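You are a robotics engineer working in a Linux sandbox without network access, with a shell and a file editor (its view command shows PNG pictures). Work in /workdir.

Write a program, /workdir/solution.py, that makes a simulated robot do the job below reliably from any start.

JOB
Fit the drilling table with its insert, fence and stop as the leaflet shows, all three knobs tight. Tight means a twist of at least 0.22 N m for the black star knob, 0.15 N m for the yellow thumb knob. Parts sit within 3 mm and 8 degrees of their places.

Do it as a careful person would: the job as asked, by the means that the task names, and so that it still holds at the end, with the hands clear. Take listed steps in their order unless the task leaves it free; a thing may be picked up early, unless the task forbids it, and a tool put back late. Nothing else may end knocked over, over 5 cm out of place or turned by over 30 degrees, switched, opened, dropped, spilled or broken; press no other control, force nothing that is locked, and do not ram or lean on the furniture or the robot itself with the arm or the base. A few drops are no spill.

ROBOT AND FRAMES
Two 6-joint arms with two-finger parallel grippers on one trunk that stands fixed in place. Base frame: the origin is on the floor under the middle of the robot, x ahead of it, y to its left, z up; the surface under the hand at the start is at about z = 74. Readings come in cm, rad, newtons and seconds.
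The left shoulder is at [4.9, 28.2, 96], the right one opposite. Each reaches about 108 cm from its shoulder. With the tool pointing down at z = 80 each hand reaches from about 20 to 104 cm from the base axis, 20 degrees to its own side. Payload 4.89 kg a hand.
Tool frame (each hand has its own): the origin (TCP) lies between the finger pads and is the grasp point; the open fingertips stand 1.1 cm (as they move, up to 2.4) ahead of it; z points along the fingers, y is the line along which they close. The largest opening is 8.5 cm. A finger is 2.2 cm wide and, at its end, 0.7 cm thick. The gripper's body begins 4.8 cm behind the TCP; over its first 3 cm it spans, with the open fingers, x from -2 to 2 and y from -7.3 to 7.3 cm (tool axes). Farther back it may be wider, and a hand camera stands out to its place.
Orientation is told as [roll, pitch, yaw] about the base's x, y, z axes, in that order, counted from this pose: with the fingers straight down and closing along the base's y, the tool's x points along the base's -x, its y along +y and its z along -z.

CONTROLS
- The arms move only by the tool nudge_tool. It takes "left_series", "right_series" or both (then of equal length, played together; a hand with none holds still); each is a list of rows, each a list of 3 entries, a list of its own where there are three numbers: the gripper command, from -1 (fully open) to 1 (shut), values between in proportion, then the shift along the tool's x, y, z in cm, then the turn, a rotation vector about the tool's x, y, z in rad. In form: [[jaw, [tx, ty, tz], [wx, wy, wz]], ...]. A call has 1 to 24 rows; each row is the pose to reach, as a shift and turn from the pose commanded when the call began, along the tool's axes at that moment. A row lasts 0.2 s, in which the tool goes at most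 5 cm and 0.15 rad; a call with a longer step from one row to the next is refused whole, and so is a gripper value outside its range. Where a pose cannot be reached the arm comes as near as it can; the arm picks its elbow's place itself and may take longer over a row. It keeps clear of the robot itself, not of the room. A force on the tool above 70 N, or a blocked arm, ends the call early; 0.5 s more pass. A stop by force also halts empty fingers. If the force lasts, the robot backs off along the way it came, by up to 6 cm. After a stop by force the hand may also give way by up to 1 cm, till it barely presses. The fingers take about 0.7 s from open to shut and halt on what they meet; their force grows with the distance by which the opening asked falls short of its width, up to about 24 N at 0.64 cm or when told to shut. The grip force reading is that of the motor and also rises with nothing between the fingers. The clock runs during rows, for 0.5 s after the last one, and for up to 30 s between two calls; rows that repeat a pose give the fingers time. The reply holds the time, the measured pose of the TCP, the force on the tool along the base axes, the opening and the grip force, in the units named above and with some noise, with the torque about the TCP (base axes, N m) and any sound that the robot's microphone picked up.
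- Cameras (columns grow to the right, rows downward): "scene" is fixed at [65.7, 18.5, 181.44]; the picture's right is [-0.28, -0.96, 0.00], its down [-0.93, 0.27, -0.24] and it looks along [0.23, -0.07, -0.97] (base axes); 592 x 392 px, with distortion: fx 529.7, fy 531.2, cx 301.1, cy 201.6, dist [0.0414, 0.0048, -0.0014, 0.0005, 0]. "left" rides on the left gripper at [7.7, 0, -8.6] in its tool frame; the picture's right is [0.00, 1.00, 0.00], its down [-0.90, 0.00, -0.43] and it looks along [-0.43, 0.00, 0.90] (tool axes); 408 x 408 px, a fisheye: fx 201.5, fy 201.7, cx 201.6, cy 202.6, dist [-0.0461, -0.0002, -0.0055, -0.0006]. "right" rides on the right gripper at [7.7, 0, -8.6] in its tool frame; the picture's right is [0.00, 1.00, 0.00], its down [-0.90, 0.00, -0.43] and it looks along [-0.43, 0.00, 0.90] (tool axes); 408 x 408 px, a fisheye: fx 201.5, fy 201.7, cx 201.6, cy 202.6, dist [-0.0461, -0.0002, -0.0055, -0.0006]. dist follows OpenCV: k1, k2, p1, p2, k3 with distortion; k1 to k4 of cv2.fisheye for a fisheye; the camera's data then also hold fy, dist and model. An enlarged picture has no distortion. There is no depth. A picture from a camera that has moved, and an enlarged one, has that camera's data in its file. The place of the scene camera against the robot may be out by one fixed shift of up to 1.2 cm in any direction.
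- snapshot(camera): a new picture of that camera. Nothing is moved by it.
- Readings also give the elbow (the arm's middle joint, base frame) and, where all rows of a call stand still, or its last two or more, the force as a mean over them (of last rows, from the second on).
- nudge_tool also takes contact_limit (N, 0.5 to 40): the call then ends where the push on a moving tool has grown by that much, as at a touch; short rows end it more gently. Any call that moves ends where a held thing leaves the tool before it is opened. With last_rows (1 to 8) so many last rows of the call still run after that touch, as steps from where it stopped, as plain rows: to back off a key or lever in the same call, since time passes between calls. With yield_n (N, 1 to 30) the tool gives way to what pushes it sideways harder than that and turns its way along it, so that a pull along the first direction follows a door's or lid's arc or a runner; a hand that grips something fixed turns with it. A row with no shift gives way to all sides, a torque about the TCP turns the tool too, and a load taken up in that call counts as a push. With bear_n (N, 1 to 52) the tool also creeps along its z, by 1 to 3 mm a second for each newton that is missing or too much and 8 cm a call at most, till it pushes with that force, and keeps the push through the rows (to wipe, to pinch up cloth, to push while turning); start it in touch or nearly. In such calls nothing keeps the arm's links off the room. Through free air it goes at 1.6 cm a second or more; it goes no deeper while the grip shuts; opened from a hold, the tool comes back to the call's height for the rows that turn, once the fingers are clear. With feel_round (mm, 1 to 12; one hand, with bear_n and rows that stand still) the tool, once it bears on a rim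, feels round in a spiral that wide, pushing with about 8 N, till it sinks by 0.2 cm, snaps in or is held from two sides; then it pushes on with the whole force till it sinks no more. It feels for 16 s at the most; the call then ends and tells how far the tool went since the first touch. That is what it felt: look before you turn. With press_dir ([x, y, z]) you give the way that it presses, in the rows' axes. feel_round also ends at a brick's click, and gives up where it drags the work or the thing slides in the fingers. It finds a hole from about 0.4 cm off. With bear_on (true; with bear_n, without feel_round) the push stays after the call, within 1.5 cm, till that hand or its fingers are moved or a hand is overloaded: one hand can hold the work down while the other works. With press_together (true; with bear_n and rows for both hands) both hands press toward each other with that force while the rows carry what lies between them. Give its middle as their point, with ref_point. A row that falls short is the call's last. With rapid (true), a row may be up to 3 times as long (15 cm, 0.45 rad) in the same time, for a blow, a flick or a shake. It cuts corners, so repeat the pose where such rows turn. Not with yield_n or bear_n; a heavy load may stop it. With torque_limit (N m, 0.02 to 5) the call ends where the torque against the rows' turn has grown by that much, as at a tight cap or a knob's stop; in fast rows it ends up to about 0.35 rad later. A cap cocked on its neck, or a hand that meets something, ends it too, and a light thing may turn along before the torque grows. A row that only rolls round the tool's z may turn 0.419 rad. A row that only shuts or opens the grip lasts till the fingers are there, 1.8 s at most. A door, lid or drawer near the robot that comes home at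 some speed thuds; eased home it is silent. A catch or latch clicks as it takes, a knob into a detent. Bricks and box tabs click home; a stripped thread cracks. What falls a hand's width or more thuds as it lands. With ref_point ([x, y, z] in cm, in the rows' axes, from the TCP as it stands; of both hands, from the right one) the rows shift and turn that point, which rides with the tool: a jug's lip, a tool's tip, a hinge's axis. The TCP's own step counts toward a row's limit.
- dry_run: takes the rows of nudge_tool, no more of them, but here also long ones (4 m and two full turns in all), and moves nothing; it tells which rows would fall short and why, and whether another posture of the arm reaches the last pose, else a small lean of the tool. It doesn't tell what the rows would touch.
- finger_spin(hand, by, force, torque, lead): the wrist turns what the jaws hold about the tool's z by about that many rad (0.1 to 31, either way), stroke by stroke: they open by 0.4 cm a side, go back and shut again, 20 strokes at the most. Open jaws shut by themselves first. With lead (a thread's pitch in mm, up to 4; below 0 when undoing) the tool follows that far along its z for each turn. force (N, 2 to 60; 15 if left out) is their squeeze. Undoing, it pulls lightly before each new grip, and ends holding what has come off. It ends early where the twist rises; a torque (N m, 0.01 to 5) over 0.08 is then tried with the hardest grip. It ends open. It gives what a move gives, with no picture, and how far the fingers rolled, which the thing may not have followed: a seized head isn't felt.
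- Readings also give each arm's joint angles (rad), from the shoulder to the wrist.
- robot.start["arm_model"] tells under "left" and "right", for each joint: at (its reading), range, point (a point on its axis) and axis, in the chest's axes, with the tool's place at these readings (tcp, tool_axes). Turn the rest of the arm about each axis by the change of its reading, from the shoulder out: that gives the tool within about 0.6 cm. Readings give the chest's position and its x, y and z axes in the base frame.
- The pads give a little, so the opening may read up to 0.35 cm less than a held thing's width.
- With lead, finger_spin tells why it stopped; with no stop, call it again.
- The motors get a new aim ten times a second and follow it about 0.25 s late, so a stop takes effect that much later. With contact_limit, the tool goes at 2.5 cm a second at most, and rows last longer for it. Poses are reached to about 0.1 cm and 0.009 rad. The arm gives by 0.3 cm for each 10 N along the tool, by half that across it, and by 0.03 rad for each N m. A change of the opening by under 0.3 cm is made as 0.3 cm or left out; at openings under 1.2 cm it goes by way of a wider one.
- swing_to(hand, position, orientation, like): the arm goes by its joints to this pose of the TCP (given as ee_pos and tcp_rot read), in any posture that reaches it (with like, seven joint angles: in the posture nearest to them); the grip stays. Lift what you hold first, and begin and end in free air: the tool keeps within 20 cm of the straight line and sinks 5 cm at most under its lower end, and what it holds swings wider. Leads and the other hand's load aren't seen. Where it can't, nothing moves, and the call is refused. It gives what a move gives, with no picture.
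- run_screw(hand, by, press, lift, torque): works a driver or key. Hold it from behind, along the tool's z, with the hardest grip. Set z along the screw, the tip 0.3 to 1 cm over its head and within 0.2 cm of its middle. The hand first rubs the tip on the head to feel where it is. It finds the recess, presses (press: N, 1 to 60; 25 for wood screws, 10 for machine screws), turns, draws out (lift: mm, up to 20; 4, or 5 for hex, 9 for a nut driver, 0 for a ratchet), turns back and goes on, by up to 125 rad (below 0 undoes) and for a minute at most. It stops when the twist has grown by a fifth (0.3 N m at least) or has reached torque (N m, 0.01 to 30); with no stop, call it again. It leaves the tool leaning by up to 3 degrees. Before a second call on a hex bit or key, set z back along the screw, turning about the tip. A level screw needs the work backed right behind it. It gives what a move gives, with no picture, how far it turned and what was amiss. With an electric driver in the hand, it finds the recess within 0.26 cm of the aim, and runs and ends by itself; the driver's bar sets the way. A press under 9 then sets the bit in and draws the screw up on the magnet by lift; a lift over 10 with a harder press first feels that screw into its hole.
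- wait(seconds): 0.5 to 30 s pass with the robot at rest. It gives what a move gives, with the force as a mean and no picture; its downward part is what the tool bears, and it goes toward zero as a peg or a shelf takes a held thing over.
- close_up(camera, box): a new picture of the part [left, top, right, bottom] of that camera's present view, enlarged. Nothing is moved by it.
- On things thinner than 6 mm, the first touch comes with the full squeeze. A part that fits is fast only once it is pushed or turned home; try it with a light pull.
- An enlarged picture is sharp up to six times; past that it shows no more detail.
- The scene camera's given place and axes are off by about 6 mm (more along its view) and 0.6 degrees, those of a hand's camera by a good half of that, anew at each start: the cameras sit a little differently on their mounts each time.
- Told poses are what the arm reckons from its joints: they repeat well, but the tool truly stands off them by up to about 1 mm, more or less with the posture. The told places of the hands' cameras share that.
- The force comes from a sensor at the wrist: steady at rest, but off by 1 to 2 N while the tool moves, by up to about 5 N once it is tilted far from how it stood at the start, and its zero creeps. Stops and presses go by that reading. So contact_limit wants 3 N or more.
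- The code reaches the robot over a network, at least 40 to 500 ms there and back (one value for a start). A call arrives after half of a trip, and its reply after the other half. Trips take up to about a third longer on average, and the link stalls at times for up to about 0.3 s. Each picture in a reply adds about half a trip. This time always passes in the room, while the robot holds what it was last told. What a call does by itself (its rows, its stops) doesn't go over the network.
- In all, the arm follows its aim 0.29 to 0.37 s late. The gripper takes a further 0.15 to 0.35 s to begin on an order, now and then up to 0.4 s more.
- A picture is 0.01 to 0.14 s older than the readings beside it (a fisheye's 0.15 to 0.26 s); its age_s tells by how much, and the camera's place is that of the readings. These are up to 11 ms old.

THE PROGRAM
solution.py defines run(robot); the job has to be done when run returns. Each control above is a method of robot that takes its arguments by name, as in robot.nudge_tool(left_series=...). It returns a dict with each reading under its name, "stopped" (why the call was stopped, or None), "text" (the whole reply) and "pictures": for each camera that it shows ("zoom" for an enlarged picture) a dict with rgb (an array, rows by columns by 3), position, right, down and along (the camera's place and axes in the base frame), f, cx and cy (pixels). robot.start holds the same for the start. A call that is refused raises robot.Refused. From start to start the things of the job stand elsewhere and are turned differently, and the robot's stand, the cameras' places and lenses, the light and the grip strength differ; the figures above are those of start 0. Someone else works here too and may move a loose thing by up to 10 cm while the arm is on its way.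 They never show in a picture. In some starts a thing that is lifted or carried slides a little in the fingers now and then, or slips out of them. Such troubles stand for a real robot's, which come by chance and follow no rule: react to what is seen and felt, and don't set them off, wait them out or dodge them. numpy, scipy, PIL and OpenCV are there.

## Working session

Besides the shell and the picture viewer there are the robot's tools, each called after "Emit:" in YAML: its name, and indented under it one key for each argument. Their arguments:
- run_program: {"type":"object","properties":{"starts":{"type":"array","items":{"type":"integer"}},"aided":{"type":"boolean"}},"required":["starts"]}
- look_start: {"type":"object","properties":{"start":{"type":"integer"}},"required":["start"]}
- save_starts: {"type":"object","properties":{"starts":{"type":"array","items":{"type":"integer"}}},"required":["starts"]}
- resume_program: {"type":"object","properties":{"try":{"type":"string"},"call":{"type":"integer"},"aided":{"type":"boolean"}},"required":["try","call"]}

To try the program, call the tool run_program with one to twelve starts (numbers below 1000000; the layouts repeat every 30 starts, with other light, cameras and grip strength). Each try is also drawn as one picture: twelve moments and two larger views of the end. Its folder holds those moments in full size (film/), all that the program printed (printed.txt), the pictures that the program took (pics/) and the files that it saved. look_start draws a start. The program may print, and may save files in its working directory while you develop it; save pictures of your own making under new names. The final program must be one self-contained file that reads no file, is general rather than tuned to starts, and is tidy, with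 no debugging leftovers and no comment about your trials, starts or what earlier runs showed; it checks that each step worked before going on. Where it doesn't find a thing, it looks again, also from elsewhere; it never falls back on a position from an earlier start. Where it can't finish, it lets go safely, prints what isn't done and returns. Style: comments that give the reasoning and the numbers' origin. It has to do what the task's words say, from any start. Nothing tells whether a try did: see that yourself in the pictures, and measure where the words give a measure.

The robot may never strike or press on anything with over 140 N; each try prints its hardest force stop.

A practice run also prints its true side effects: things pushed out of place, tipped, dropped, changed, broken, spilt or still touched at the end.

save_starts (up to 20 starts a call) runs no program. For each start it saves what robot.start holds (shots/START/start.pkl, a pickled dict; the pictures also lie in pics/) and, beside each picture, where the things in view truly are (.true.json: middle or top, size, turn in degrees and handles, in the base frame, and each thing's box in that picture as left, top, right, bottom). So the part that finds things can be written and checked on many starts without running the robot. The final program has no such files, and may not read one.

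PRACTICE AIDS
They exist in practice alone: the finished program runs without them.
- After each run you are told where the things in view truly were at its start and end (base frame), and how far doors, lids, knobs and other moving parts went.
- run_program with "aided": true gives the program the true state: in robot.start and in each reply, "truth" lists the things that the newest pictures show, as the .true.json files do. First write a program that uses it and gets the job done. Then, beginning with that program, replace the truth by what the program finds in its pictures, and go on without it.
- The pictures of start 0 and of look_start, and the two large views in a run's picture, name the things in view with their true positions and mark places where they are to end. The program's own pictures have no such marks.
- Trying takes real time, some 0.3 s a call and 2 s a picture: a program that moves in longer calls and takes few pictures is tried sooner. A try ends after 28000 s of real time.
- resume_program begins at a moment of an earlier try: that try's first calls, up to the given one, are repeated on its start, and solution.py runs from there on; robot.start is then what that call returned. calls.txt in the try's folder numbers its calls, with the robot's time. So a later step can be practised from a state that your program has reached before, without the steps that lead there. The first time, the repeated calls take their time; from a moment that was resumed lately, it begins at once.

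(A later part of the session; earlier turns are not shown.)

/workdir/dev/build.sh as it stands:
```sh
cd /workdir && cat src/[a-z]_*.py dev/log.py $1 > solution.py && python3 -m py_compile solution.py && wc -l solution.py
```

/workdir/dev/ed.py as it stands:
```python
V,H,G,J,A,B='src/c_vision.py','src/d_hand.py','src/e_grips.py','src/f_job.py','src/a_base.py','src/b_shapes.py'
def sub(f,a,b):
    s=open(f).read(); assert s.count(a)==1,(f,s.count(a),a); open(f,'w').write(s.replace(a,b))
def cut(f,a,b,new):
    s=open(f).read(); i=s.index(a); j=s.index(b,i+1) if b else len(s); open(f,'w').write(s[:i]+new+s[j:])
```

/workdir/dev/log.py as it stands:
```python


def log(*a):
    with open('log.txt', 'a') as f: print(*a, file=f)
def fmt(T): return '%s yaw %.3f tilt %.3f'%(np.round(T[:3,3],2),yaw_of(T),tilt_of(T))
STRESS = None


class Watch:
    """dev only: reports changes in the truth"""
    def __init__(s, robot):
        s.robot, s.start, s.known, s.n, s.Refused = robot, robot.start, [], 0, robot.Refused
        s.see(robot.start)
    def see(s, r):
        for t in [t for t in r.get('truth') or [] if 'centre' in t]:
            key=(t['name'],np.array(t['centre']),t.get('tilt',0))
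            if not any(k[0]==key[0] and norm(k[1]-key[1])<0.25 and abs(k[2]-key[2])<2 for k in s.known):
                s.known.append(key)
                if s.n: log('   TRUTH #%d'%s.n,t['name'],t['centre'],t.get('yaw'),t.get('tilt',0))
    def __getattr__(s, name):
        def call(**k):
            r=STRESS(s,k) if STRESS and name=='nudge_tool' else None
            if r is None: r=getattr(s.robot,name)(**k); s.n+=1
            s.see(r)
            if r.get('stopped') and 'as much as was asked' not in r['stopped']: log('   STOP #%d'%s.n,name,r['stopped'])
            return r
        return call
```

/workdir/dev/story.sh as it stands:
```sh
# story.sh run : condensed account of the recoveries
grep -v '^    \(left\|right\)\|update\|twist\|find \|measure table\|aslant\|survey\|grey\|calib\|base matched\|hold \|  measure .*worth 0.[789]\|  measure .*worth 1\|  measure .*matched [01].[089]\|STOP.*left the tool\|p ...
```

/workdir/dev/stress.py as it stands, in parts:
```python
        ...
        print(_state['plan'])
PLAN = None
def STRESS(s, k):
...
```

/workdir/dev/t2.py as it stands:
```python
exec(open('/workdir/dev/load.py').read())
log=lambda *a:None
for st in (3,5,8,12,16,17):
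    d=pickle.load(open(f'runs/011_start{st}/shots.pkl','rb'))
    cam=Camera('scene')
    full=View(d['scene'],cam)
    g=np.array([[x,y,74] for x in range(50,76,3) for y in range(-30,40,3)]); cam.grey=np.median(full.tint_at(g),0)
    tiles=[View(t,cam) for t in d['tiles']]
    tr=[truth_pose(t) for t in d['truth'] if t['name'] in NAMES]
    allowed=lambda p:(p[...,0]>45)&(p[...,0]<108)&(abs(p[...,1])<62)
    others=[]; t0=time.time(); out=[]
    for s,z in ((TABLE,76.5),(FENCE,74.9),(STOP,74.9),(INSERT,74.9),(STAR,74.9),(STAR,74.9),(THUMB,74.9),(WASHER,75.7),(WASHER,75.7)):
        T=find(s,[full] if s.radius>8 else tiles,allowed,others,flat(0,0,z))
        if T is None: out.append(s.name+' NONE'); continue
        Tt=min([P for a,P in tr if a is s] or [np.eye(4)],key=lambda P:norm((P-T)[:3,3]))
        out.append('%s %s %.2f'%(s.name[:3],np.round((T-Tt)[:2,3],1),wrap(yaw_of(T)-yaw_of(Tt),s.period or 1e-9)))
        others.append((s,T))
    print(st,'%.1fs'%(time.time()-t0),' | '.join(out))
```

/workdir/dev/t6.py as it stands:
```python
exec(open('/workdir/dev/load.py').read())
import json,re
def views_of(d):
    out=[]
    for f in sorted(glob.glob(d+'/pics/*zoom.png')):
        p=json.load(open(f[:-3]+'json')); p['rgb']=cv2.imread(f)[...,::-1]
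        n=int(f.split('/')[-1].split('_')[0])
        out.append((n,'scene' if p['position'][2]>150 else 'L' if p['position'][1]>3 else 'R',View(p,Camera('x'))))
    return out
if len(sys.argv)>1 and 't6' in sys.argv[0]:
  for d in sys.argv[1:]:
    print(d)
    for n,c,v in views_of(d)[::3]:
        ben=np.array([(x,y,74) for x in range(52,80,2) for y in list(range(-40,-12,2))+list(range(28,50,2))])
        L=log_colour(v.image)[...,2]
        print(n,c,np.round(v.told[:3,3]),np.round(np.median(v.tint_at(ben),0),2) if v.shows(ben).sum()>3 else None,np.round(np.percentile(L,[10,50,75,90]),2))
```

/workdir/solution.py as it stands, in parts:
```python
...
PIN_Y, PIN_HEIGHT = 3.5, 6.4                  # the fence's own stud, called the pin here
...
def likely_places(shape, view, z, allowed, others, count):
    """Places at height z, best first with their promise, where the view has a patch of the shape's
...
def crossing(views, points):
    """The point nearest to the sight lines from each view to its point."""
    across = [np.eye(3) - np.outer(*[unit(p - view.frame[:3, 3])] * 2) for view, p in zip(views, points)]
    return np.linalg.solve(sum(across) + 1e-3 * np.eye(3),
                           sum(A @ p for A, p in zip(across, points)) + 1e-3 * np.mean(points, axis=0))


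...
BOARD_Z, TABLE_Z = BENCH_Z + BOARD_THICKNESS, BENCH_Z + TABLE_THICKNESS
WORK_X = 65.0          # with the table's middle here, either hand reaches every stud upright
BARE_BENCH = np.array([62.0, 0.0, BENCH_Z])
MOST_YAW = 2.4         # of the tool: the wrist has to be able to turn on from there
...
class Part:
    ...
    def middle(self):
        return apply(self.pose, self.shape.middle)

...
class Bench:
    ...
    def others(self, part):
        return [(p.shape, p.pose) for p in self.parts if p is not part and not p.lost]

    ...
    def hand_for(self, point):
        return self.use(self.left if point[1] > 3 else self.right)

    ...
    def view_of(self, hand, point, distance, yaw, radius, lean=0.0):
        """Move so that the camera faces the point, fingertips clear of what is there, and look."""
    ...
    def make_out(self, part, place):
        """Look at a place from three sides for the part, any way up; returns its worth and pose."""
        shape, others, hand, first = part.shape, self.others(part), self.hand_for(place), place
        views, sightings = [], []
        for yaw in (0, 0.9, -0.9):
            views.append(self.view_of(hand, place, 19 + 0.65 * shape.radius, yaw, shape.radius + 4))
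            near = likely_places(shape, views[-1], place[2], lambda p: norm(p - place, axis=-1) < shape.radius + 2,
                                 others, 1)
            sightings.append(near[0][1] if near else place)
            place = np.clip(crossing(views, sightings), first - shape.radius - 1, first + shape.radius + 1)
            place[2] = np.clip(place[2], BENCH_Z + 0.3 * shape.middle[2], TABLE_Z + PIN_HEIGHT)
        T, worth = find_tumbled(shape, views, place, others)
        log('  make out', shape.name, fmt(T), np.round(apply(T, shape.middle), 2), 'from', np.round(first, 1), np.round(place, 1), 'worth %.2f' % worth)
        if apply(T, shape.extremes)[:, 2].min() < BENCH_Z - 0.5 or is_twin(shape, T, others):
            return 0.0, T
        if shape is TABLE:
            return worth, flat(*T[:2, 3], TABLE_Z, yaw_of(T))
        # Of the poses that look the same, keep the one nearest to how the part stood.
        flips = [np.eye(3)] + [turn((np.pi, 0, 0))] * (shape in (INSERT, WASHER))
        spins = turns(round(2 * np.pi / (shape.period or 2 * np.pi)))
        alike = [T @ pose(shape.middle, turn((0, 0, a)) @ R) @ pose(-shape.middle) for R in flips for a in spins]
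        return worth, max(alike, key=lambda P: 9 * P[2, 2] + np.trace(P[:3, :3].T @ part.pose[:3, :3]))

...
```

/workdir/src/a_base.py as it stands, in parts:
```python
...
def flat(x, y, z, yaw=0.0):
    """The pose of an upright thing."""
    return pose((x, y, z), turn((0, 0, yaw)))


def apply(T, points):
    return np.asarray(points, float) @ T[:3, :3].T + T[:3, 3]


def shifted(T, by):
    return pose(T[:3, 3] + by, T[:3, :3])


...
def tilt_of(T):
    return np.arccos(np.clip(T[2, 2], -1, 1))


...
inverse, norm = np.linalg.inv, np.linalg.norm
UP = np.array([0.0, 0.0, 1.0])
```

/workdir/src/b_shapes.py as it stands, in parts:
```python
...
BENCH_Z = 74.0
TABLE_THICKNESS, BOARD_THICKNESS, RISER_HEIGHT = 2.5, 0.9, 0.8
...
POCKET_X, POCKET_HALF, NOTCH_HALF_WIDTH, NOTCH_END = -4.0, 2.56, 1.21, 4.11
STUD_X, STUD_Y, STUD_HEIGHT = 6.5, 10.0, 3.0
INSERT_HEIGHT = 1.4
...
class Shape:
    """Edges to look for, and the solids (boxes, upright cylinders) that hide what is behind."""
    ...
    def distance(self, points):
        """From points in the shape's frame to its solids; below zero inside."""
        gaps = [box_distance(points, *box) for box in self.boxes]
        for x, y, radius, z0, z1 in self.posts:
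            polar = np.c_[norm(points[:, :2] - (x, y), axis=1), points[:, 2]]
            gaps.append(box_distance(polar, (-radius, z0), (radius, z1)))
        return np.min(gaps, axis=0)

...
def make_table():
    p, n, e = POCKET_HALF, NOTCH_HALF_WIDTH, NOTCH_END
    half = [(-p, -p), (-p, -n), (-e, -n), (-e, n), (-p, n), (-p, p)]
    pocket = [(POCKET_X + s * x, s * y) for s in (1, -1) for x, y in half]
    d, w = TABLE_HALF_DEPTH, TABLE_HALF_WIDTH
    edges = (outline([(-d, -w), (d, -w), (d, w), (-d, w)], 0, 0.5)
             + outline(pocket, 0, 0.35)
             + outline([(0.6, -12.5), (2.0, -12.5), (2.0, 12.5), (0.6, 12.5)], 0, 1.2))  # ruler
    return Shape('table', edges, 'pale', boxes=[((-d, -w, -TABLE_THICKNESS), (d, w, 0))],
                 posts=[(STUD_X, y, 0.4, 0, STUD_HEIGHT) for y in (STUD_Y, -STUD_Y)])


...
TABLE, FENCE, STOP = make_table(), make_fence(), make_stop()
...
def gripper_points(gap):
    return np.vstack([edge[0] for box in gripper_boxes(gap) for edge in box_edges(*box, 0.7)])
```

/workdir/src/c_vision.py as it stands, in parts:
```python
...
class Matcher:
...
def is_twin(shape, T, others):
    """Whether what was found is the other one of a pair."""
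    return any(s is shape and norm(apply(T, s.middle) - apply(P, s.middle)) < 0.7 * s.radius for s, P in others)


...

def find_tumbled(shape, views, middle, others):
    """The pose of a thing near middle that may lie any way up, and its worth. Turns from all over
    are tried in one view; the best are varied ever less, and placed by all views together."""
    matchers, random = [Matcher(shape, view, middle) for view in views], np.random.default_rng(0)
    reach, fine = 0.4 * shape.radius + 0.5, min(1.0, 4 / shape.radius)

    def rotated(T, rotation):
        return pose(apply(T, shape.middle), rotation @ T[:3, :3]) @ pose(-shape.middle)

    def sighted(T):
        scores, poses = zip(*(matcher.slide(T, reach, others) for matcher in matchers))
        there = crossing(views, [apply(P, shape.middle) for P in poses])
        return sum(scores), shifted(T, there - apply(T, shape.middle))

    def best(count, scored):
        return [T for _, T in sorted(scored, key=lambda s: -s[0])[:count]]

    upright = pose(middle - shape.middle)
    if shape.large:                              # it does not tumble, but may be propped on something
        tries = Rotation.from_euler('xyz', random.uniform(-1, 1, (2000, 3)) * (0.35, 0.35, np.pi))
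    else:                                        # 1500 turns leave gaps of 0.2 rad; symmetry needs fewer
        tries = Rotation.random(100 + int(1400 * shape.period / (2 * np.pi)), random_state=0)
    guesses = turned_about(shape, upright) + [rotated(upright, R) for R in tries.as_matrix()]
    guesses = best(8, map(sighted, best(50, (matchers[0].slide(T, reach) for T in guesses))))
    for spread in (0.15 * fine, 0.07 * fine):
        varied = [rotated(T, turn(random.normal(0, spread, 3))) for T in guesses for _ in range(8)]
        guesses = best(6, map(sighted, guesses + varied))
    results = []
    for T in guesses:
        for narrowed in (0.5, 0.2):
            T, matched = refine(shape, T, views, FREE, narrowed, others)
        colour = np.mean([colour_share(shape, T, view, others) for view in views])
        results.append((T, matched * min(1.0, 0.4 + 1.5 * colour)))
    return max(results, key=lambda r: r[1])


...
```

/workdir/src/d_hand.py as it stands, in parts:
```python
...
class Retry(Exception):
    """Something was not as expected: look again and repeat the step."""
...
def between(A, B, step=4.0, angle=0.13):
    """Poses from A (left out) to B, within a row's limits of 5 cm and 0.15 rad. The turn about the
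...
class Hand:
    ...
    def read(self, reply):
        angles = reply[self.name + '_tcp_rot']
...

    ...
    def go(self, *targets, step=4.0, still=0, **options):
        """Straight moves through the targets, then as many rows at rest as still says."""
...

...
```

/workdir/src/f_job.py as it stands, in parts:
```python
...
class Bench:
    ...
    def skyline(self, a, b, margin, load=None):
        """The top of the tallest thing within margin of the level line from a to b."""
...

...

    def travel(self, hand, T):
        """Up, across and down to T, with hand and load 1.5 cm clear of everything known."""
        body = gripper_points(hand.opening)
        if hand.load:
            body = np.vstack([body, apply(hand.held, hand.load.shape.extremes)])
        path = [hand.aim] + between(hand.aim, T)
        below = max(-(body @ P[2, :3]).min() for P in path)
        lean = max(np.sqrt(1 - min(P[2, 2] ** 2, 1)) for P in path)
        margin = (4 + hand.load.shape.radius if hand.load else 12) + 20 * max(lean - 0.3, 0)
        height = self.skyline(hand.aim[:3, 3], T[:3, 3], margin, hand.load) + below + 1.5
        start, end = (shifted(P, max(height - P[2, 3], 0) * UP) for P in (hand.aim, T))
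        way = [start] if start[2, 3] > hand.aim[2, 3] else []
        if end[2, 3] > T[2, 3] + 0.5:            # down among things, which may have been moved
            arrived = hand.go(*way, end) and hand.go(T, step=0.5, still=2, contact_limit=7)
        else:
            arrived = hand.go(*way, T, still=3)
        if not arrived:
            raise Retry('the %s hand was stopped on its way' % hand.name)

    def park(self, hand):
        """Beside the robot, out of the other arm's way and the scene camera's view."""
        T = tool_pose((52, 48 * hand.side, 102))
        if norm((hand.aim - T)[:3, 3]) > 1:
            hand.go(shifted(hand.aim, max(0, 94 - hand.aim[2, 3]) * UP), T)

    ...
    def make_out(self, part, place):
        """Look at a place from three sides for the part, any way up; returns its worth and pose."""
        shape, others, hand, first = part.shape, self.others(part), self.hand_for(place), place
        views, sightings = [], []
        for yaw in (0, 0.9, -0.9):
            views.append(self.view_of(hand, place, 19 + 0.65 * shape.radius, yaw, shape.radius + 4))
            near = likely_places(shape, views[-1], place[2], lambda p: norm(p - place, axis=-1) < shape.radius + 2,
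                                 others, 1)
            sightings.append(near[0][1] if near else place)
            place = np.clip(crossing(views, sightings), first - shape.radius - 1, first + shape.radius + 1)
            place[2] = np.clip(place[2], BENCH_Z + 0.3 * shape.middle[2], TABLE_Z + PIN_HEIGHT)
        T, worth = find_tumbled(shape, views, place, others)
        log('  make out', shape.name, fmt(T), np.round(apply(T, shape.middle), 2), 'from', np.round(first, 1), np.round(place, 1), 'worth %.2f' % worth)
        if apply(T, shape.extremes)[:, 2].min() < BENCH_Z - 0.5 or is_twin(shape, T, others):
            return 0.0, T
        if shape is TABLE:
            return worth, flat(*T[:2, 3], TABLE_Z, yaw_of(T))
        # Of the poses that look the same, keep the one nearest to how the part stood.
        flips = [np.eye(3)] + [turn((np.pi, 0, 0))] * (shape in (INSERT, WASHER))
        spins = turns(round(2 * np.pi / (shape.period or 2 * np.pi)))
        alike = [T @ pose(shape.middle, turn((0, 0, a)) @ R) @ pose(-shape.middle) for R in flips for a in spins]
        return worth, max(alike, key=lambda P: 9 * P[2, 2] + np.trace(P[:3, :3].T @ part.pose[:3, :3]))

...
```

```bash
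cd /workdir && grep 'seek thumb' runs/027_start36/log.txt; grep -n 'TRUTH.*star' runs/026_start33/log.txt | sed -n '/89\.\|9[0-9]\./p' | head; grep -n 'pick star\|measure star' runs/026_start33/log.txt | head -20; python3 - <<'E'
exec(open('/workdir/dev/ed.py').read())
sub(B,'''    return Shape('table', edges, 'pale', boxes=[((-d, -w, -TABLE_THICKNESS), (d, w, 0))],
                 posts=[(STUD_X, y, 0.4, 0, STUD_HEIGHT) for y in (STUD_Y, -STUD_Y)])
''','''    # Overlapping slabs round the pocket and its notches, and the pocket's floor.
    slabs = ([((-d, d), y) for y in ((-w, -p), (p, w))]
             + [(x, (-w, w)) for x in ((-d, POCKET_X - e), (POCKET_X + e, d))]
             + list(product(((-d, POCKET_X - p), (POCKET_X + p, d)), ((-w, -n), (n, w)))))
    boxes = [((x[0], y[0], -TABLE_THICKNESS), (x[1], y[1], 0)) for x, y in slabs]
    boxes.append(((-d, -w, -TABLE_THICKNESS), (d, w, -INSERT_HEIGHT)))
    return Shape('table', edges, 'pale', boxes, [(STUD_X, y, 0.4, 0, STUD_HEIGHT) for y in (STUD_Y, -STUD_Y)])
''')
sub(V,'''def find_tumbled(''','''def is_sunk(shape, T, others):
    """Whether the pose would reach well into the bench or into another thing."""
    points = apply(T, shape.points[::4])
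    return points[:, 2].min() < BENCH_Z - 0.8 or any(
        s.distance(apply(inverse(P), points)).min() < -0.8 for s, P in others
        if norm((P - T)[:3, 3]) < s.radius + shape.radius + 4)


def find_tumbled(''')
sub(V,'''        return sum(scores), shifted(T, there - apply(T, shape.middle))
''','''        T = shifted(T, there - apply(T, shape.middle))
        return sum(scores) * (0.5 if is_sunk(shape, T, others) else 1), T
''')
sub(V,"best(8, map(sighted, best(50,","best(10, map(sighted, best(120,")
sub(V,'''        results.append((T, matched * min(1.0, 0.4 + 1.5 * colour)))
''','''        results.append((T, 0.0 if is_sunk(shape, T, others) else matched * min(1.0, 0.4 + 1.5 * colour)))
''')
sub(J,"if apply(T, shape.extremes)[:, 2].min() < BENCH_Z - 0.5 or is_twin(","if is_twin(")
cut(J,"    def travel(","    def park(",'''    def travel(self, hand, T):
        """Across and down to T, rising as the way demands: hand and load stay 1.5 cm clear of
        everything known, and no higher, so that a load has not far to fall."""
        body = gripper_points(hand.opening)
        if hand.load:
            body = np.vstack([body, apply(hand.held, hand.load.shape.extremes)])
        path = [hand.aim] + between(hand.aim, T, 3.0, 0.11)
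        below = max(-(body @ P[2, :3]).min() for P in path)
        lean = max(np.sqrt(1 - min(P[2, 2] ** 2, 1)) for P in path)
        margin = (4 + hand.load.shape.radius if hand.load else 12) + 20 * max(lean - 0.3, 0)
        way, height = [], -np.inf
        for A, B in zip(path, path[1:] + [T]):
            height = max(height, self.skyline(A[:3, 3], B[:3, 3], margin, hand.load) + below + 1.5)
            least = min(hand.aim[2, 3], T[2, 3]) if hand.load else A[2, 3]
            way.append(shifted(A, (max(height, least) - A[2, 3]) * UP))
        if way[-1][2, 3] > T[2, 3] + 0.5:        # down among things, which may have been moved
            arrived = hand.go(*way) and hand.go(T, step=0.5, still=2, contact_limit=7)
        else:
            arrived = hand.go(*way, T, still=2)
        if not arrived:
            raise Retry('the %s hand was stopped on its way' % hand.name)

''')
E
cat > dev/t9.py <<'E'
exec(open('/workdir/dev/t6.py').read())
log=lambda *a:None
vs=views_of('runs/027_start34')
vs=[v for n,c,v in vs if n>600 and c!='scene']
for k in range(0,15,3):
    views=vs[k:k+3]
    for v in views: v.camera.grey=np.array([-.06,.03,5.1])
    t0=time.time(); T,w=find_tumbled(STOP,views,np.array([64.6,36.2,75.]),[])
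    print(np.round(apply(T,STOP.middle),2),'%.2f %.2f %.1fs'%(tilt_of(T),w,time.time()-t0))
vs=[v for n,c,v in views_of('runs/026_start31') if n>238 and c!='scene']
for k in range(0,9,3):
    views=vs[k:k+3]
    for v in views: v.camera.grey=np.array([-.06,.03,5.0])
    t0=time.time(); T,w=find_tumbled(FENCE,views,np.array([91,37,76.]),[(STOP,flat(88.4,47.4,74.9,.14))])
    print(np.round(apply(T,FENCE.middle),2),'%.2f %.2f %.1fs'%(tilt_of(T),w,time.time()-t0))
E
python3 dev/t9.py; python3 dev/t2.py | cut -c1-60
```

```text
  seek thumb knob [(0.65, [67.0, 11.0]), (0.65, [67.0, 11.0]), (0.64, [68.0, 11.0]), (0.58, [67.0, 11.0]), (0.55, [68.0, 11.0]), (0.48, [66.0, 15.0]), (0.49, [66.0, 19.0]), (0.45, [69.0, 12.0])]
  seek thumb knob [(0.65, [72.0, 17.0]), (0.64, [72.0, 9.0]), (0.49, [67.0, 20.0]), (0.45, [66.0, 10.0]), (0.47, [67.0, 21.0]), (0.44, [67.0, 17.0]), (0.49, [66.0, -1.0]), (0.43, [66.0, 8.0])]
314:   TRUTH #290 black star knob [96.8, -20.8, 76.9] -89.0 0
315:   TRUTH #290 black star knob [90.9, -26.5, 76.9] -88.0 0
483:   TRUTH #423 black star knob [90.9, -26.5, 78.5] -88.0 0
634:   TRUTH #542 black star knob [92.5, -23.1, 77.0] -88.0 0
636:   TRUTH #543 black star knob [89.4, -24.8, 76.9] -86.0 0
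666:   TRUTH #581 black star knob [89.4, -24.9, 78.4] -86.0 0
466:  measure star knob [ 90.92 -26.42  74.89] yaw -0.500 tilt 0.000 worth 0.89
468:  measure star knob [ 90.97 -26.42  74.92] yaw -0.495 tilt 0.000 worth 0.90
470:  measure star knob [ 90.95 -26.42  74.93] yaw -0.496 tilt 0.000 matched 0.87
473:pick star knob yaw 0.00 0.0
516:  measure star knob [78.47  3.35 74.47] yaw -0.227 tilt 0.590 worth 0.89
518:  measure star knob [78.47  3.36 74.54] yaw -0.222 tilt 0.590 worth 0.87
520:  measure star knob [78.48  3.35 74.51] yaw -0.222 tilt 0.590 matched 0.90
524:pick star knob yaw 0.00 -0.3999999999999977
565:  measure star knob [70.06 36.08 73.97] yaw 0.007 tilt 0.000 worth 0.92
567:  measure star knob [70.03 36.02 73.97] yaw 0.000 tilt 0.000 worth 0.88
569:  measure star knob [70.01 36.05 74.04] yaw -0.001 tilt 0.000 matched 0.90
572:pick star knob yaw 0.00 0.0
615:  measure star knob [72.3  18.5  79.03] yaw 0.001 tilt 0.000 worth 0.91
617:  measure star knob [72.31 18.42 79.02] yaw -0.004 tilt 0.000 worth 0.90
619:  measure star knob [72.25 18.46 79.15] yaw -0.000 tilt 0.000 matched 0.91
638:  measure star knob [ 95.12 -15.44  74.05] yaw -0.413 tilt 0.000 worth 0.08
649:  measure star knob [ 89.28 -24.8   74.92] yaw -0.460 tilt 0.025 worth 0.92
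651:  measure star knob [ 89.34 -24.79  74.92] yaw -0.462 tilt 0.025 worth 0.93
653:  measure star knob [ 89.33 -24.79  74.91] yaw -0.467 tilt 0.025 matched 0.88
656:pick star knob yaw 0.00 0.0
[66.08 37.49 72.74] 2.25 0.00 1.1s
[66.53 35.39 77.4 ] 2.41 0.40 1.0s
[64.6 36.2 75. ] 0.00 0.00 0.6s
[64.47 36.23 77.54] 1.87 0.43 4.6s
[64.56 36.3  76.43] 1.56 0.66 4.3s
[89.75 33.46 79.32] 0.24 0.63 6.7s
[89.76 33.51 79.43] 0.24 0.60 6.2s
[90.1  33.67 78.57] 0.20 0.49 6.1s
3 3.1s tab [0.5 0.4] -0.00 | fen [0.7 0.5] -0.01 | sto [0.6 
5 3.3s tab [-0.   0.2] -0.00 | fen [0.2 0.3] -0.01 | sto [0.
8 3.3s tab [ 1.1 -0.3] 0.00 | fen [ 0.9 -0. ] 0.00 | sto [ 0
12 3.2s tab [-0.1  0.8] -0.01 | fen [-0.   0.8] -0.01 | sto 
16 4.9s tab [-0.7  0.3] -0.00 | fen [-0.4  0.5] -0.01 | sto 
17 3.6s tab [-0.  -1.2] -0.01 | fen [ 0.1 -1.2] -0.01 | sto 
```

```bash
cd /workdir && python3 - <<'E'
exec(open('/workdir/dev/ed.py').read())
cut(J,"        shape, others, hand, first = part.shape","        T, worth = find_tumbled",'''        shape, others, hand, first = part.shape, self.others(part), self.hand_for(place), place
        views, sightings, room = [], [], shape.radius + 4.5
        for yaw in (0, 0.9, -0.9):               # its height is not known until the sight lines cross
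            views.append(self.view_of(hand, place, 19 + 0.65 * shape.radius, yaw, room))
            near = likely_places(shape, views[-1], place[2], lambda p: norm(p - place, axis=-1) < room, others, 3)
            near.sort(key=lambda found: 0.03 * norm(found[1] - place) - found[0])
            sightings.append(near[0][1] if near else place)
            place = np.clip(crossing(views, sightings), first - room, first + room)
            place[2] = np.clip(crossing(views, sightings)[2], BENCH_Z + 0.5 * shape.middle[2], HIGHEST_Z)
''')
sub(J,"BARE_BENCH = ","HIGHEST_Z = TABLE_Z + PIN_HEIGHT + 2.5                 # of a part's middle\nBARE_BENCH = ")
E
cat >> dev/log.py <<'E'


_find_tumbled = find_tumbled
def find_tumbled(shape, views, middle, others):
    import pickle, os
    result = _find_tumbled(shape, views, middle, others)
    if os.path.exists('log.txt') and hasattr(Watch, 'last'):
        pickle.dump(dict(shape=shape.name, middle=middle, others=[(s.name, T) for s, T in others], result=result, truth=Watch.last,
            views=[dict(v.__dict__, image=np.float16(v.image), masks={}, camera=dict(v.camera.__dict__)) for v in views]), open('tumble%04d.pkl' % Watch.n, 'wb'))
    return result
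E
sed -i 's/    def see(s, r):/    def see(s, r):\n        Watch.n = s.n\n        if r.get("truth"): Watch.last = r["truth"]/' dev/log.py
echo 'cd /workdir && sh dev/build.sh dev/stress.py && sed -i "s/^PLAN = None/PLAN = $1/; s/^SEED = .*/SEED = $2/" solution.py' > dev/plan.sh; sh dev/plan.sh "{'star knob': 3, 'stop': 3, 'thumb knob': 3}" 3
```

```text
1599 solution.py
```

Emit:
run_program:
  starts: [37,38,39,40]
  aided: true

```text
start 37: the program ran to its end; ended at 1780 s after 1178 calls; force stops 0; side effects: none; picture: runs/028_start37/film.png
truly, at the start (base frame, cm): drilling table middle [86.1, 7.8, 76.7], turned -91.0 degrees; drilling insert middle [88.6, 35.7, 75.6], turned -95.0 degrees; drilling fence middle [97.1, 42.0, 78.1], turned -95.0 degrees; fence stop middle [90.0, 49.6, 77.5], turned -95.0 degrees; fence washer middle [89.5, -12.5, 75.8], turned -90.0 degrees; fence washer middle [96.5, -12.5, 75.8], turned -90.0 degrees; black star knob middle [96.5, -20.5, 76.9], turned -90.0 degrees; black star knob middle [90.5, -26.0, 76.9], turned -90.0 degrees; yellow thumb knob middle [96.5, -32.0, 76.3], turned -90.0 degrees; fence board middle [92.7, 42.4, 74.4], turned -95.0 degrees; knob board middle [93.0, -22.5, 74.8], turned -90.0 degrees
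truly, at the end (base frame, cm): drilling table middle [65.1, 8.2, 76.7], turned -92.0 degrees; drilling insert middle [61.1, 8.3, 75.8], turned -92.0 degrees; drilling fence middle [70.5, 8.0, 79.7], turned -92.0 degrees; fence stop middle [90.0, 49.6, 77.5], turned -95.0 degrees; fence washer middle [71.3, -2.0, 78.1], turned -90.0 degrees; fence washer middle [71.8, 18.0, 78.1], turned -90.0 degrees; black star knob middle [62.0, -18.1, 76.0], turned 30.0 degrees; black star knob middle [71.8, 18.0, 81.1], turned -60.0 degrees; yellow thumb knob middle [96.5, -32.0, 76.3], turned -90.0 degrees
{'star knob': 3, 'stop': 3, 'thumb knob': 3}
Stopped: the star knob could not be fitted. Not done: right star knob, stop, thumb knob, table back in its place.

start 38: the program ran to its end; ended at 1215 s after 809 calls; force stops 0; side effects: none; picture: runs/028_start38/film.png
truly, at the start (base frame, cm): drilling table middle [85.7, 8.9, 76.7], turned -89.0 degrees; drilling insert middle [87.7, 34.0, 75.6], turned -87.0 degrees; drilling fence middle [95.2, 41.4, 78.1], turned -87.0 degrees; fence stop middle [87.2, 48.0, 77.5], turned -87.0 degrees; fence washer middle [90.1, -12.0, 75.8], turned -97.0 degrees; fence washer middle [97.1, -12.8, 75.8], turned -97.0 degrees; black star knob middle [96.1, -20.8, 76.9], turned -97.0 degrees; black star knob middle [89.4, -25.5, 76.9], turned -97.0 degrees; yellow thumb knob middle [94.6, -32.2, 76.3], turned -97.0 degrees; fence board middle [90.9, 41.2, 74.4], turned -87.0 degrees
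truly, at the end (base frame, cm): drilling table middle [65.1, 8.5, 76.7], turned -89.0 degrees; drilling insert middle [61.1, 8.4, 75.8], turned -89.0 degrees; drilling fence middle [70.5, 8.6, 79.7], turned -89.0 degrees; fence stop middle [87.2, 48.0, 77.5], turned -87.0 degrees; fence washer middle [71.8, -1.3, 78.1], turned -101.0 degrees; fence washer middle [71.3, 18.6, 78.1], turned -101.0 degrees; black star knob middle [72.0, -18.0, 75.9], turned 90.0 degrees; black star knob middle [89.4, -25.5, 76.9], turned -97.0 degrees; yellow thumb knob middle [94.6, -32.2, 76.3], turned -97.0 degrees
{'star knob': 3, 'stop': 3, 'thumb knob': 3}
Stopped: the star knob could not be fitted. Not done: left star knob, right star knob, stop, thumb knob, table back in its place.

start 39: the program ran to its end; ended at 1384 s after 805 calls; force stops 0; side effects: none; picture: runs/028_start39/film.png
truly, at the start (base frame, cm): drilling table middle [85.0, 7.5, 76.7], turned -90.0 degrees; drilling insert middle [86.7, 33.1, 75.6], turned -87.0 degrees; drilling fence middle [94.2, 40.5, 78.1], turned -87.0 degrees; fence stop middle [86.2, 47.1, 77.5], turned -87.0 degrees; fence washer middle [89.5, -12.5, 75.8], turned -90.0 degrees; fence washer middle [96.5, -12.5, 75.8], turned -90.0 degrees; black star knob middle [96.5, -20.5, 76.9], turned -90.0 degrees; black star knob middle [90.5, -26.0, 76.9], turned -90.0 degrees; yellow thumb knob middle [96.5, -32.0, 76.3], turned -90.0 degrees
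truly, at the end (base frame, cm): drilling table middle [65.3, 7.4, 76.7], turned -90.0 degrees; drilling insert middle [61.2, 7.3, 75.8], turned -89.0 degrees; drilling fence middle [70.6, 7.4, 79.7], turned -90.0 degrees; fence stop middle [78.4, 26.1, 75.7], turned 43.0 degrees; fence washer middle [71.8, -2.6, 78.1], turned -90.0 degrees; fence washer middle [71.6, 17.4, 78.1], turned -73.0 degrees; black star knob middle [71.8, -2.6, 81.1], turned 58.0 degrees; black star knob middle [71.7, 17.4, 81.1], turned -120.0 degrees; yellow thumb knob middle [96.5, -32.0, 76.3], turned -90.0 degrees
{'star knob': 3, 'stop': 3, 'thumb knob': 3}
Stopped: the stop was not found again. Not done: stop, thumb knob, table back in its place.

start 40: the program ran to its end; ended at 1194 s after 818 calls; force stops 0; side effects: none; picture: runs/028_start40/film.png
truly, at the start (base frame, cm): drilling table middle [87.2, 8.5, 76.7], turned -94.0 degrees; drilling insert middle [87.6, 35.2, 75.6], turned -91.0 degrees; drilling fence middle [95.6, 42.0, 78.1], turned -91.0 degrees; fence stop middle [88.1, 49.2, 77.5], turned -91.0 degrees; fence washer middle [89.5, -12.5, 75.8], turned -90.0 degrees; fence washer middle [96.5, -12.5, 75.8], turned -90.0 degrees; black star knob middle [96.5, -20.5, 76.9], turned -90.0 degrees; black star knob middle [90.5, -26.0, 76.9], turned -90.0 degrees; yellow thumb knob middle [96.5, -32.0, 76.3], turned -90.0 degrees
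truly, at the end (base frame, cm): drilling table middle [65.2, 10.0, 76.7], turned -94.0 degrees; drilling insert middle [61.2, 10.2, 75.8], turned -94.0 degrees; drilling fence middle [70.6, 9.7, 79.7], turned -94.0 degrees; fence stop middle [67.4, 13.4, 79.3], turned -93.0 degrees; fence washer middle [71.0, -0.4, 78.1], turned -90.0 degrees; black star knob middle [72.3, 19.6, 81.1], turned -120.0 degrees; black star knob middle [71.0, -0.4, 81.1], turned -120.0 degrees; yellow thumb knob middle [68.5, 13.3, 83.9], turned -118.0 degrees
{'star knob': 3, 'stop': 3, 'thumb knob': 3}
```

```bash
cd /workdir; for s in 37 38; do echo == $s; sh dev/story.sh 028_start$s | sed -n '/pick star/,$p' | tail -42 | cut -c1-110; done; echo == 39;  sh dev/story.sh 028_start39 | sed -n '/pick stop/,$p' | head -24
```

```text
== 37
  make out star knob  tilt 3.136 [ 61.98 -18.01  76.12] from [ 62.4 -19.7  76.5] worth 0.80
rescue star knob cost 8.02 lean 3.10 1 to tilt 3.14
pick star knob yaw 0.01 lean 3.10 tilt -0.04
  down to 0.33
  set down [ 61.96 -17.99  78.12] yaw -3.073 tilt 3.139 left 0.02
  make out star knob  tilt 3.136 [ 61.93 -17.98  76.06] from [ 62.4 -19.7  76.5] worth 0.78
  make out star knob  tilt 1.802 [ 85.6  -12.21  76.42] from [ 83.8 -11.6  76.5] worth 0.23
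  make out star knob  tilt 0.023 [71.73 18.15 81.17] from [74.5 17.2 76.5] worth 0.83
rescue star knob cost 8.02 lean 3.10 1 to tilt 3.14
pick star knob yaw -0.00 lean 3.10 tilt -0.04
  down to 0.26
  set down [ 61.96 -18.01  78.15] yaw 2.642 tilt 3.139 left 0.05
  make out star knob  tilt 3.137 [ 61.98 -18.01  76.03] from [ 62.4 -19.7  76.5] worth 0.82
rescue star knob cost 8.02 lean 3.10 1 to tilt 3.14
pick star knob yaw -0.01 lean 3.10 tilt -0.04
  down to 0.31
  set down [ 62.01 -18.03  78.13] yaw 1.183 tilt 3.137 left 0.03
  make out star knob  tilt 3.136 [ 61.99 -18.04  76.09] from [ 62.4 -19.7  76.5] worth 0.81
rescue star knob cost 8.02 lean 3.10 1 to tilt 3.14
pick star knob yaw -0.01 lean 3.10 tilt -0.04
  down to 0.29
  set down [ 61.98 -17.96  78.14] yaw -0.107 tilt 3.140 left 0.04
  make out star knob  tilt 3.134 [ 61.97 -17.96  76.12] from [ 62.4 -19.7  76.5] worth 0.79
  make out star knob  tilt 1.850 [ 87.75 -13.4   68.83] from [ 83.8 -11.6  76.5] worth 0.00
  make out star knob  tilt 0.025 [71.74 18.14 81.16] from [74.5 17.2 76.5] worth 0.87
rescue star knob cost 8.02 lean 3.10 1 to tilt 3.14
pick star knob yaw -0.00 lean 3.10 tilt -0.03
  down to 0.32
  set down [ 61.97 -17.96  78.13] yaw 2.566 tilt 3.137 left 0.03
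  make out star knob  tilt 3.137 [ 61.96 -18.06  76.08] from [ 62.4 -19.7  76.5] worth 0.79
  make out star knob  tilt 1.837 [ 87.55 -13.63  69.31] from [ 83.8 -11.6  76.5] worth 0.00
  make out star knob  tilt 0.014 [71.79 18.18 81.14] from [74.5 17.2 76.5] worth 0.80
rescue star knob cost 8.01 lean 3.00 1 to tilt 3.14
pick star knob yaw -0.01 lean 3.00 tilt -0.14
  down to 0.50
  set down [ 62.07 -18.    78.07] yaw -0.931 tilt 3.137 left -0.03
  make out star knob  tilt 3.135 [ 61.96 -18.01  76.07] from [ 62.4 -19.7  76.5] worth 0.82
  measure star knob [ 61.98 -18.    78.16] yaw -2.888 tilt 3.141 matched 0.78
rescue star knob cost 8.02 lean 3.10 1 to tilt 3.14
pick star knob yaw -0.01 lean 3.10 tilt -0.04
  down to 0.25
  set down [ 62.   -17.99  78.14] yaw 2.346 tilt 3.138 left 0.04
== 38
pick star knob yaw 0.41 lean 0.10 tilt -0.10
   TRUTH #287 black star knob [76.1, 11.3, 76.0] -117.0 0
DROP star knob at [71.3, 18.73, 88.48]
  make out star knob  tilt 0.018 [76.04 11.34 76.08] from [77.3 10.7 76.5] worth 0.94
pick star knob yaw 0.06 lean 0.00 tilt -0.02
   TRUTH #336 black star knob [77.4, -4.7, 75.5] 144.0 69
DROP star knob at [71.36, 18.61, 88.54]
  make out star knob  tilt 1.190 [77.44 -4.67 75.51] from [78.2 -4.4 76.5] worth 0.89
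rescue star knob cost 4.68 lean -0.10 12 to tilt 1.57
pick star knob yaw -0.07 lean -0.10 tilt -0.38
  down to 0.19
  set down [ 70.03 -17.97  75.77] yaw 0.003 tilt 1.569 left -0.09
  make out star knob  tilt 1.570 [ 69.9  -15.87  75.94] from [ 71.2 -15.3  76.5] worth 0.89
rescue star knob cost 4.11 lean 1.50 3 to tilt 1.57
pick star knob yaw 1.57 lean 1.50 tilt -0.06
  set down [ 70.   -18.01  75.9 ] yaw -1.579 tilt 1.569 left 0.04
  make out star knob  tilt 1.562 [ 72.03 -18.    75.93] from [ 74.  -18.1  76.5] worth 0.84
rescue star knob cost 4.03 lean 1.50 3 to tilt 1.57
pick star knob yaw -0.01 lean 1.50 tilt -0.06
  set down [ 70.02 -18.    75.87] yaw -1.569 tilt 1.569 left 0.01
  make out star knob  tilt 1.564 [ 72.03 -18.02  75.91] from [ 74.  -18.1  76.5] worth 0.84
rescue star knob cost 4.03 lean 1.50 3 to tilt 1.57
pick star knob yaw -0.00 lean 1.50 tilt -0.06
  set down [ 70.01 -18.01  75.95] yaw -1.573 tilt 1.572 left 0.09
  make out star knob  tilt 1.563 [ 72.04 -18.03  75.93] from [ 74.  -18.1  76.5] worth 0.85
rescue star knob cost 4.03 lean 1.50 3 to tilt 1.57
pick star knob yaw -0.00 lean 1.50 tilt -0.06
  set down [ 69.99 -17.95  75.88] yaw -1.573 tilt 1.572 left 0.02
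  make out star knob  tilt 1.565 [ 72.   -17.97  75.88] from [ 73.8 -18.   76.5] worth 0.86
rescue star knob cost 4.03 lean 1.50 3 to tilt 1.57
pick star knob yaw -0.00 lean 1.50 tilt -0.06
  set down [ 69.98 -18.    75.88] yaw -1.568 tilt 1.571 left 0.02
  make out star knob  tilt 1.565 [ 71.97 -18.01  75.89] from [ 73.8 -18.   76.5] worth 0.87
rescue star knob cost 4.03 lean 1.50 3 to tilt 1.57
pick star knob yaw -0.00 lean 1.50 tilt -0.06
  set down [ 70.   -17.98  75.96] yaw -1.577 tilt 1.572 left 0.10
  make out star knob  tilt 1.561 [ 72.05 -18.01  75.92] from [ 74.  -18.1  76.5] worth 0.83
rescue star knob cost 4.03 lean 1.50 3 to tilt 1.57
pick star knob yaw -0.00 lean 1.50 tilt -0.06
  set down [ 70.01 -17.98  75.92] yaw -1.573 tilt 1.573 left 0.06
== 39
pick stop yaw 0.05 lean 0.00 tilt -0.00
   TRUTH #646 fence stop [74.8, 26.0, 76.6] -88.0 0
DROP stop at [68.05, 16.06, 89.88]
  make out stop  tilt 0.002 [74.75 26.02 76.64] from [72.8 27.1 76.5] worth 0.91
pick stop yaw 0.03 lean 0.00 tilt -0.00
   TRUTH #696 fence stop [78.4, 26.1, 75.7] 43.0 90
DROP stop at [67.95, 15.88, 89.89]
  make out stop  tilt 1.627 [77.47 25.38 75.81] from [76.1 25.3 76.5] worth 0.37
  make out stop  tilt 1.597 [77.34 25.23 76.36] from [73.8 26.7 76.5] worth 0.36
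  make out stop  tilt 1.600 [77.36 25.22 76.31] from [78.8 26.  76.5] worth 0.44
  make out stop  tilt 1.544 [77.7  25.32 75.56] from [81.2 26.1 76.5] worth 0.36
  make out stop  tilt 1.410 [78.46 25.85 75.61] from [80.2 23.7 76.5] worth 0.64
```

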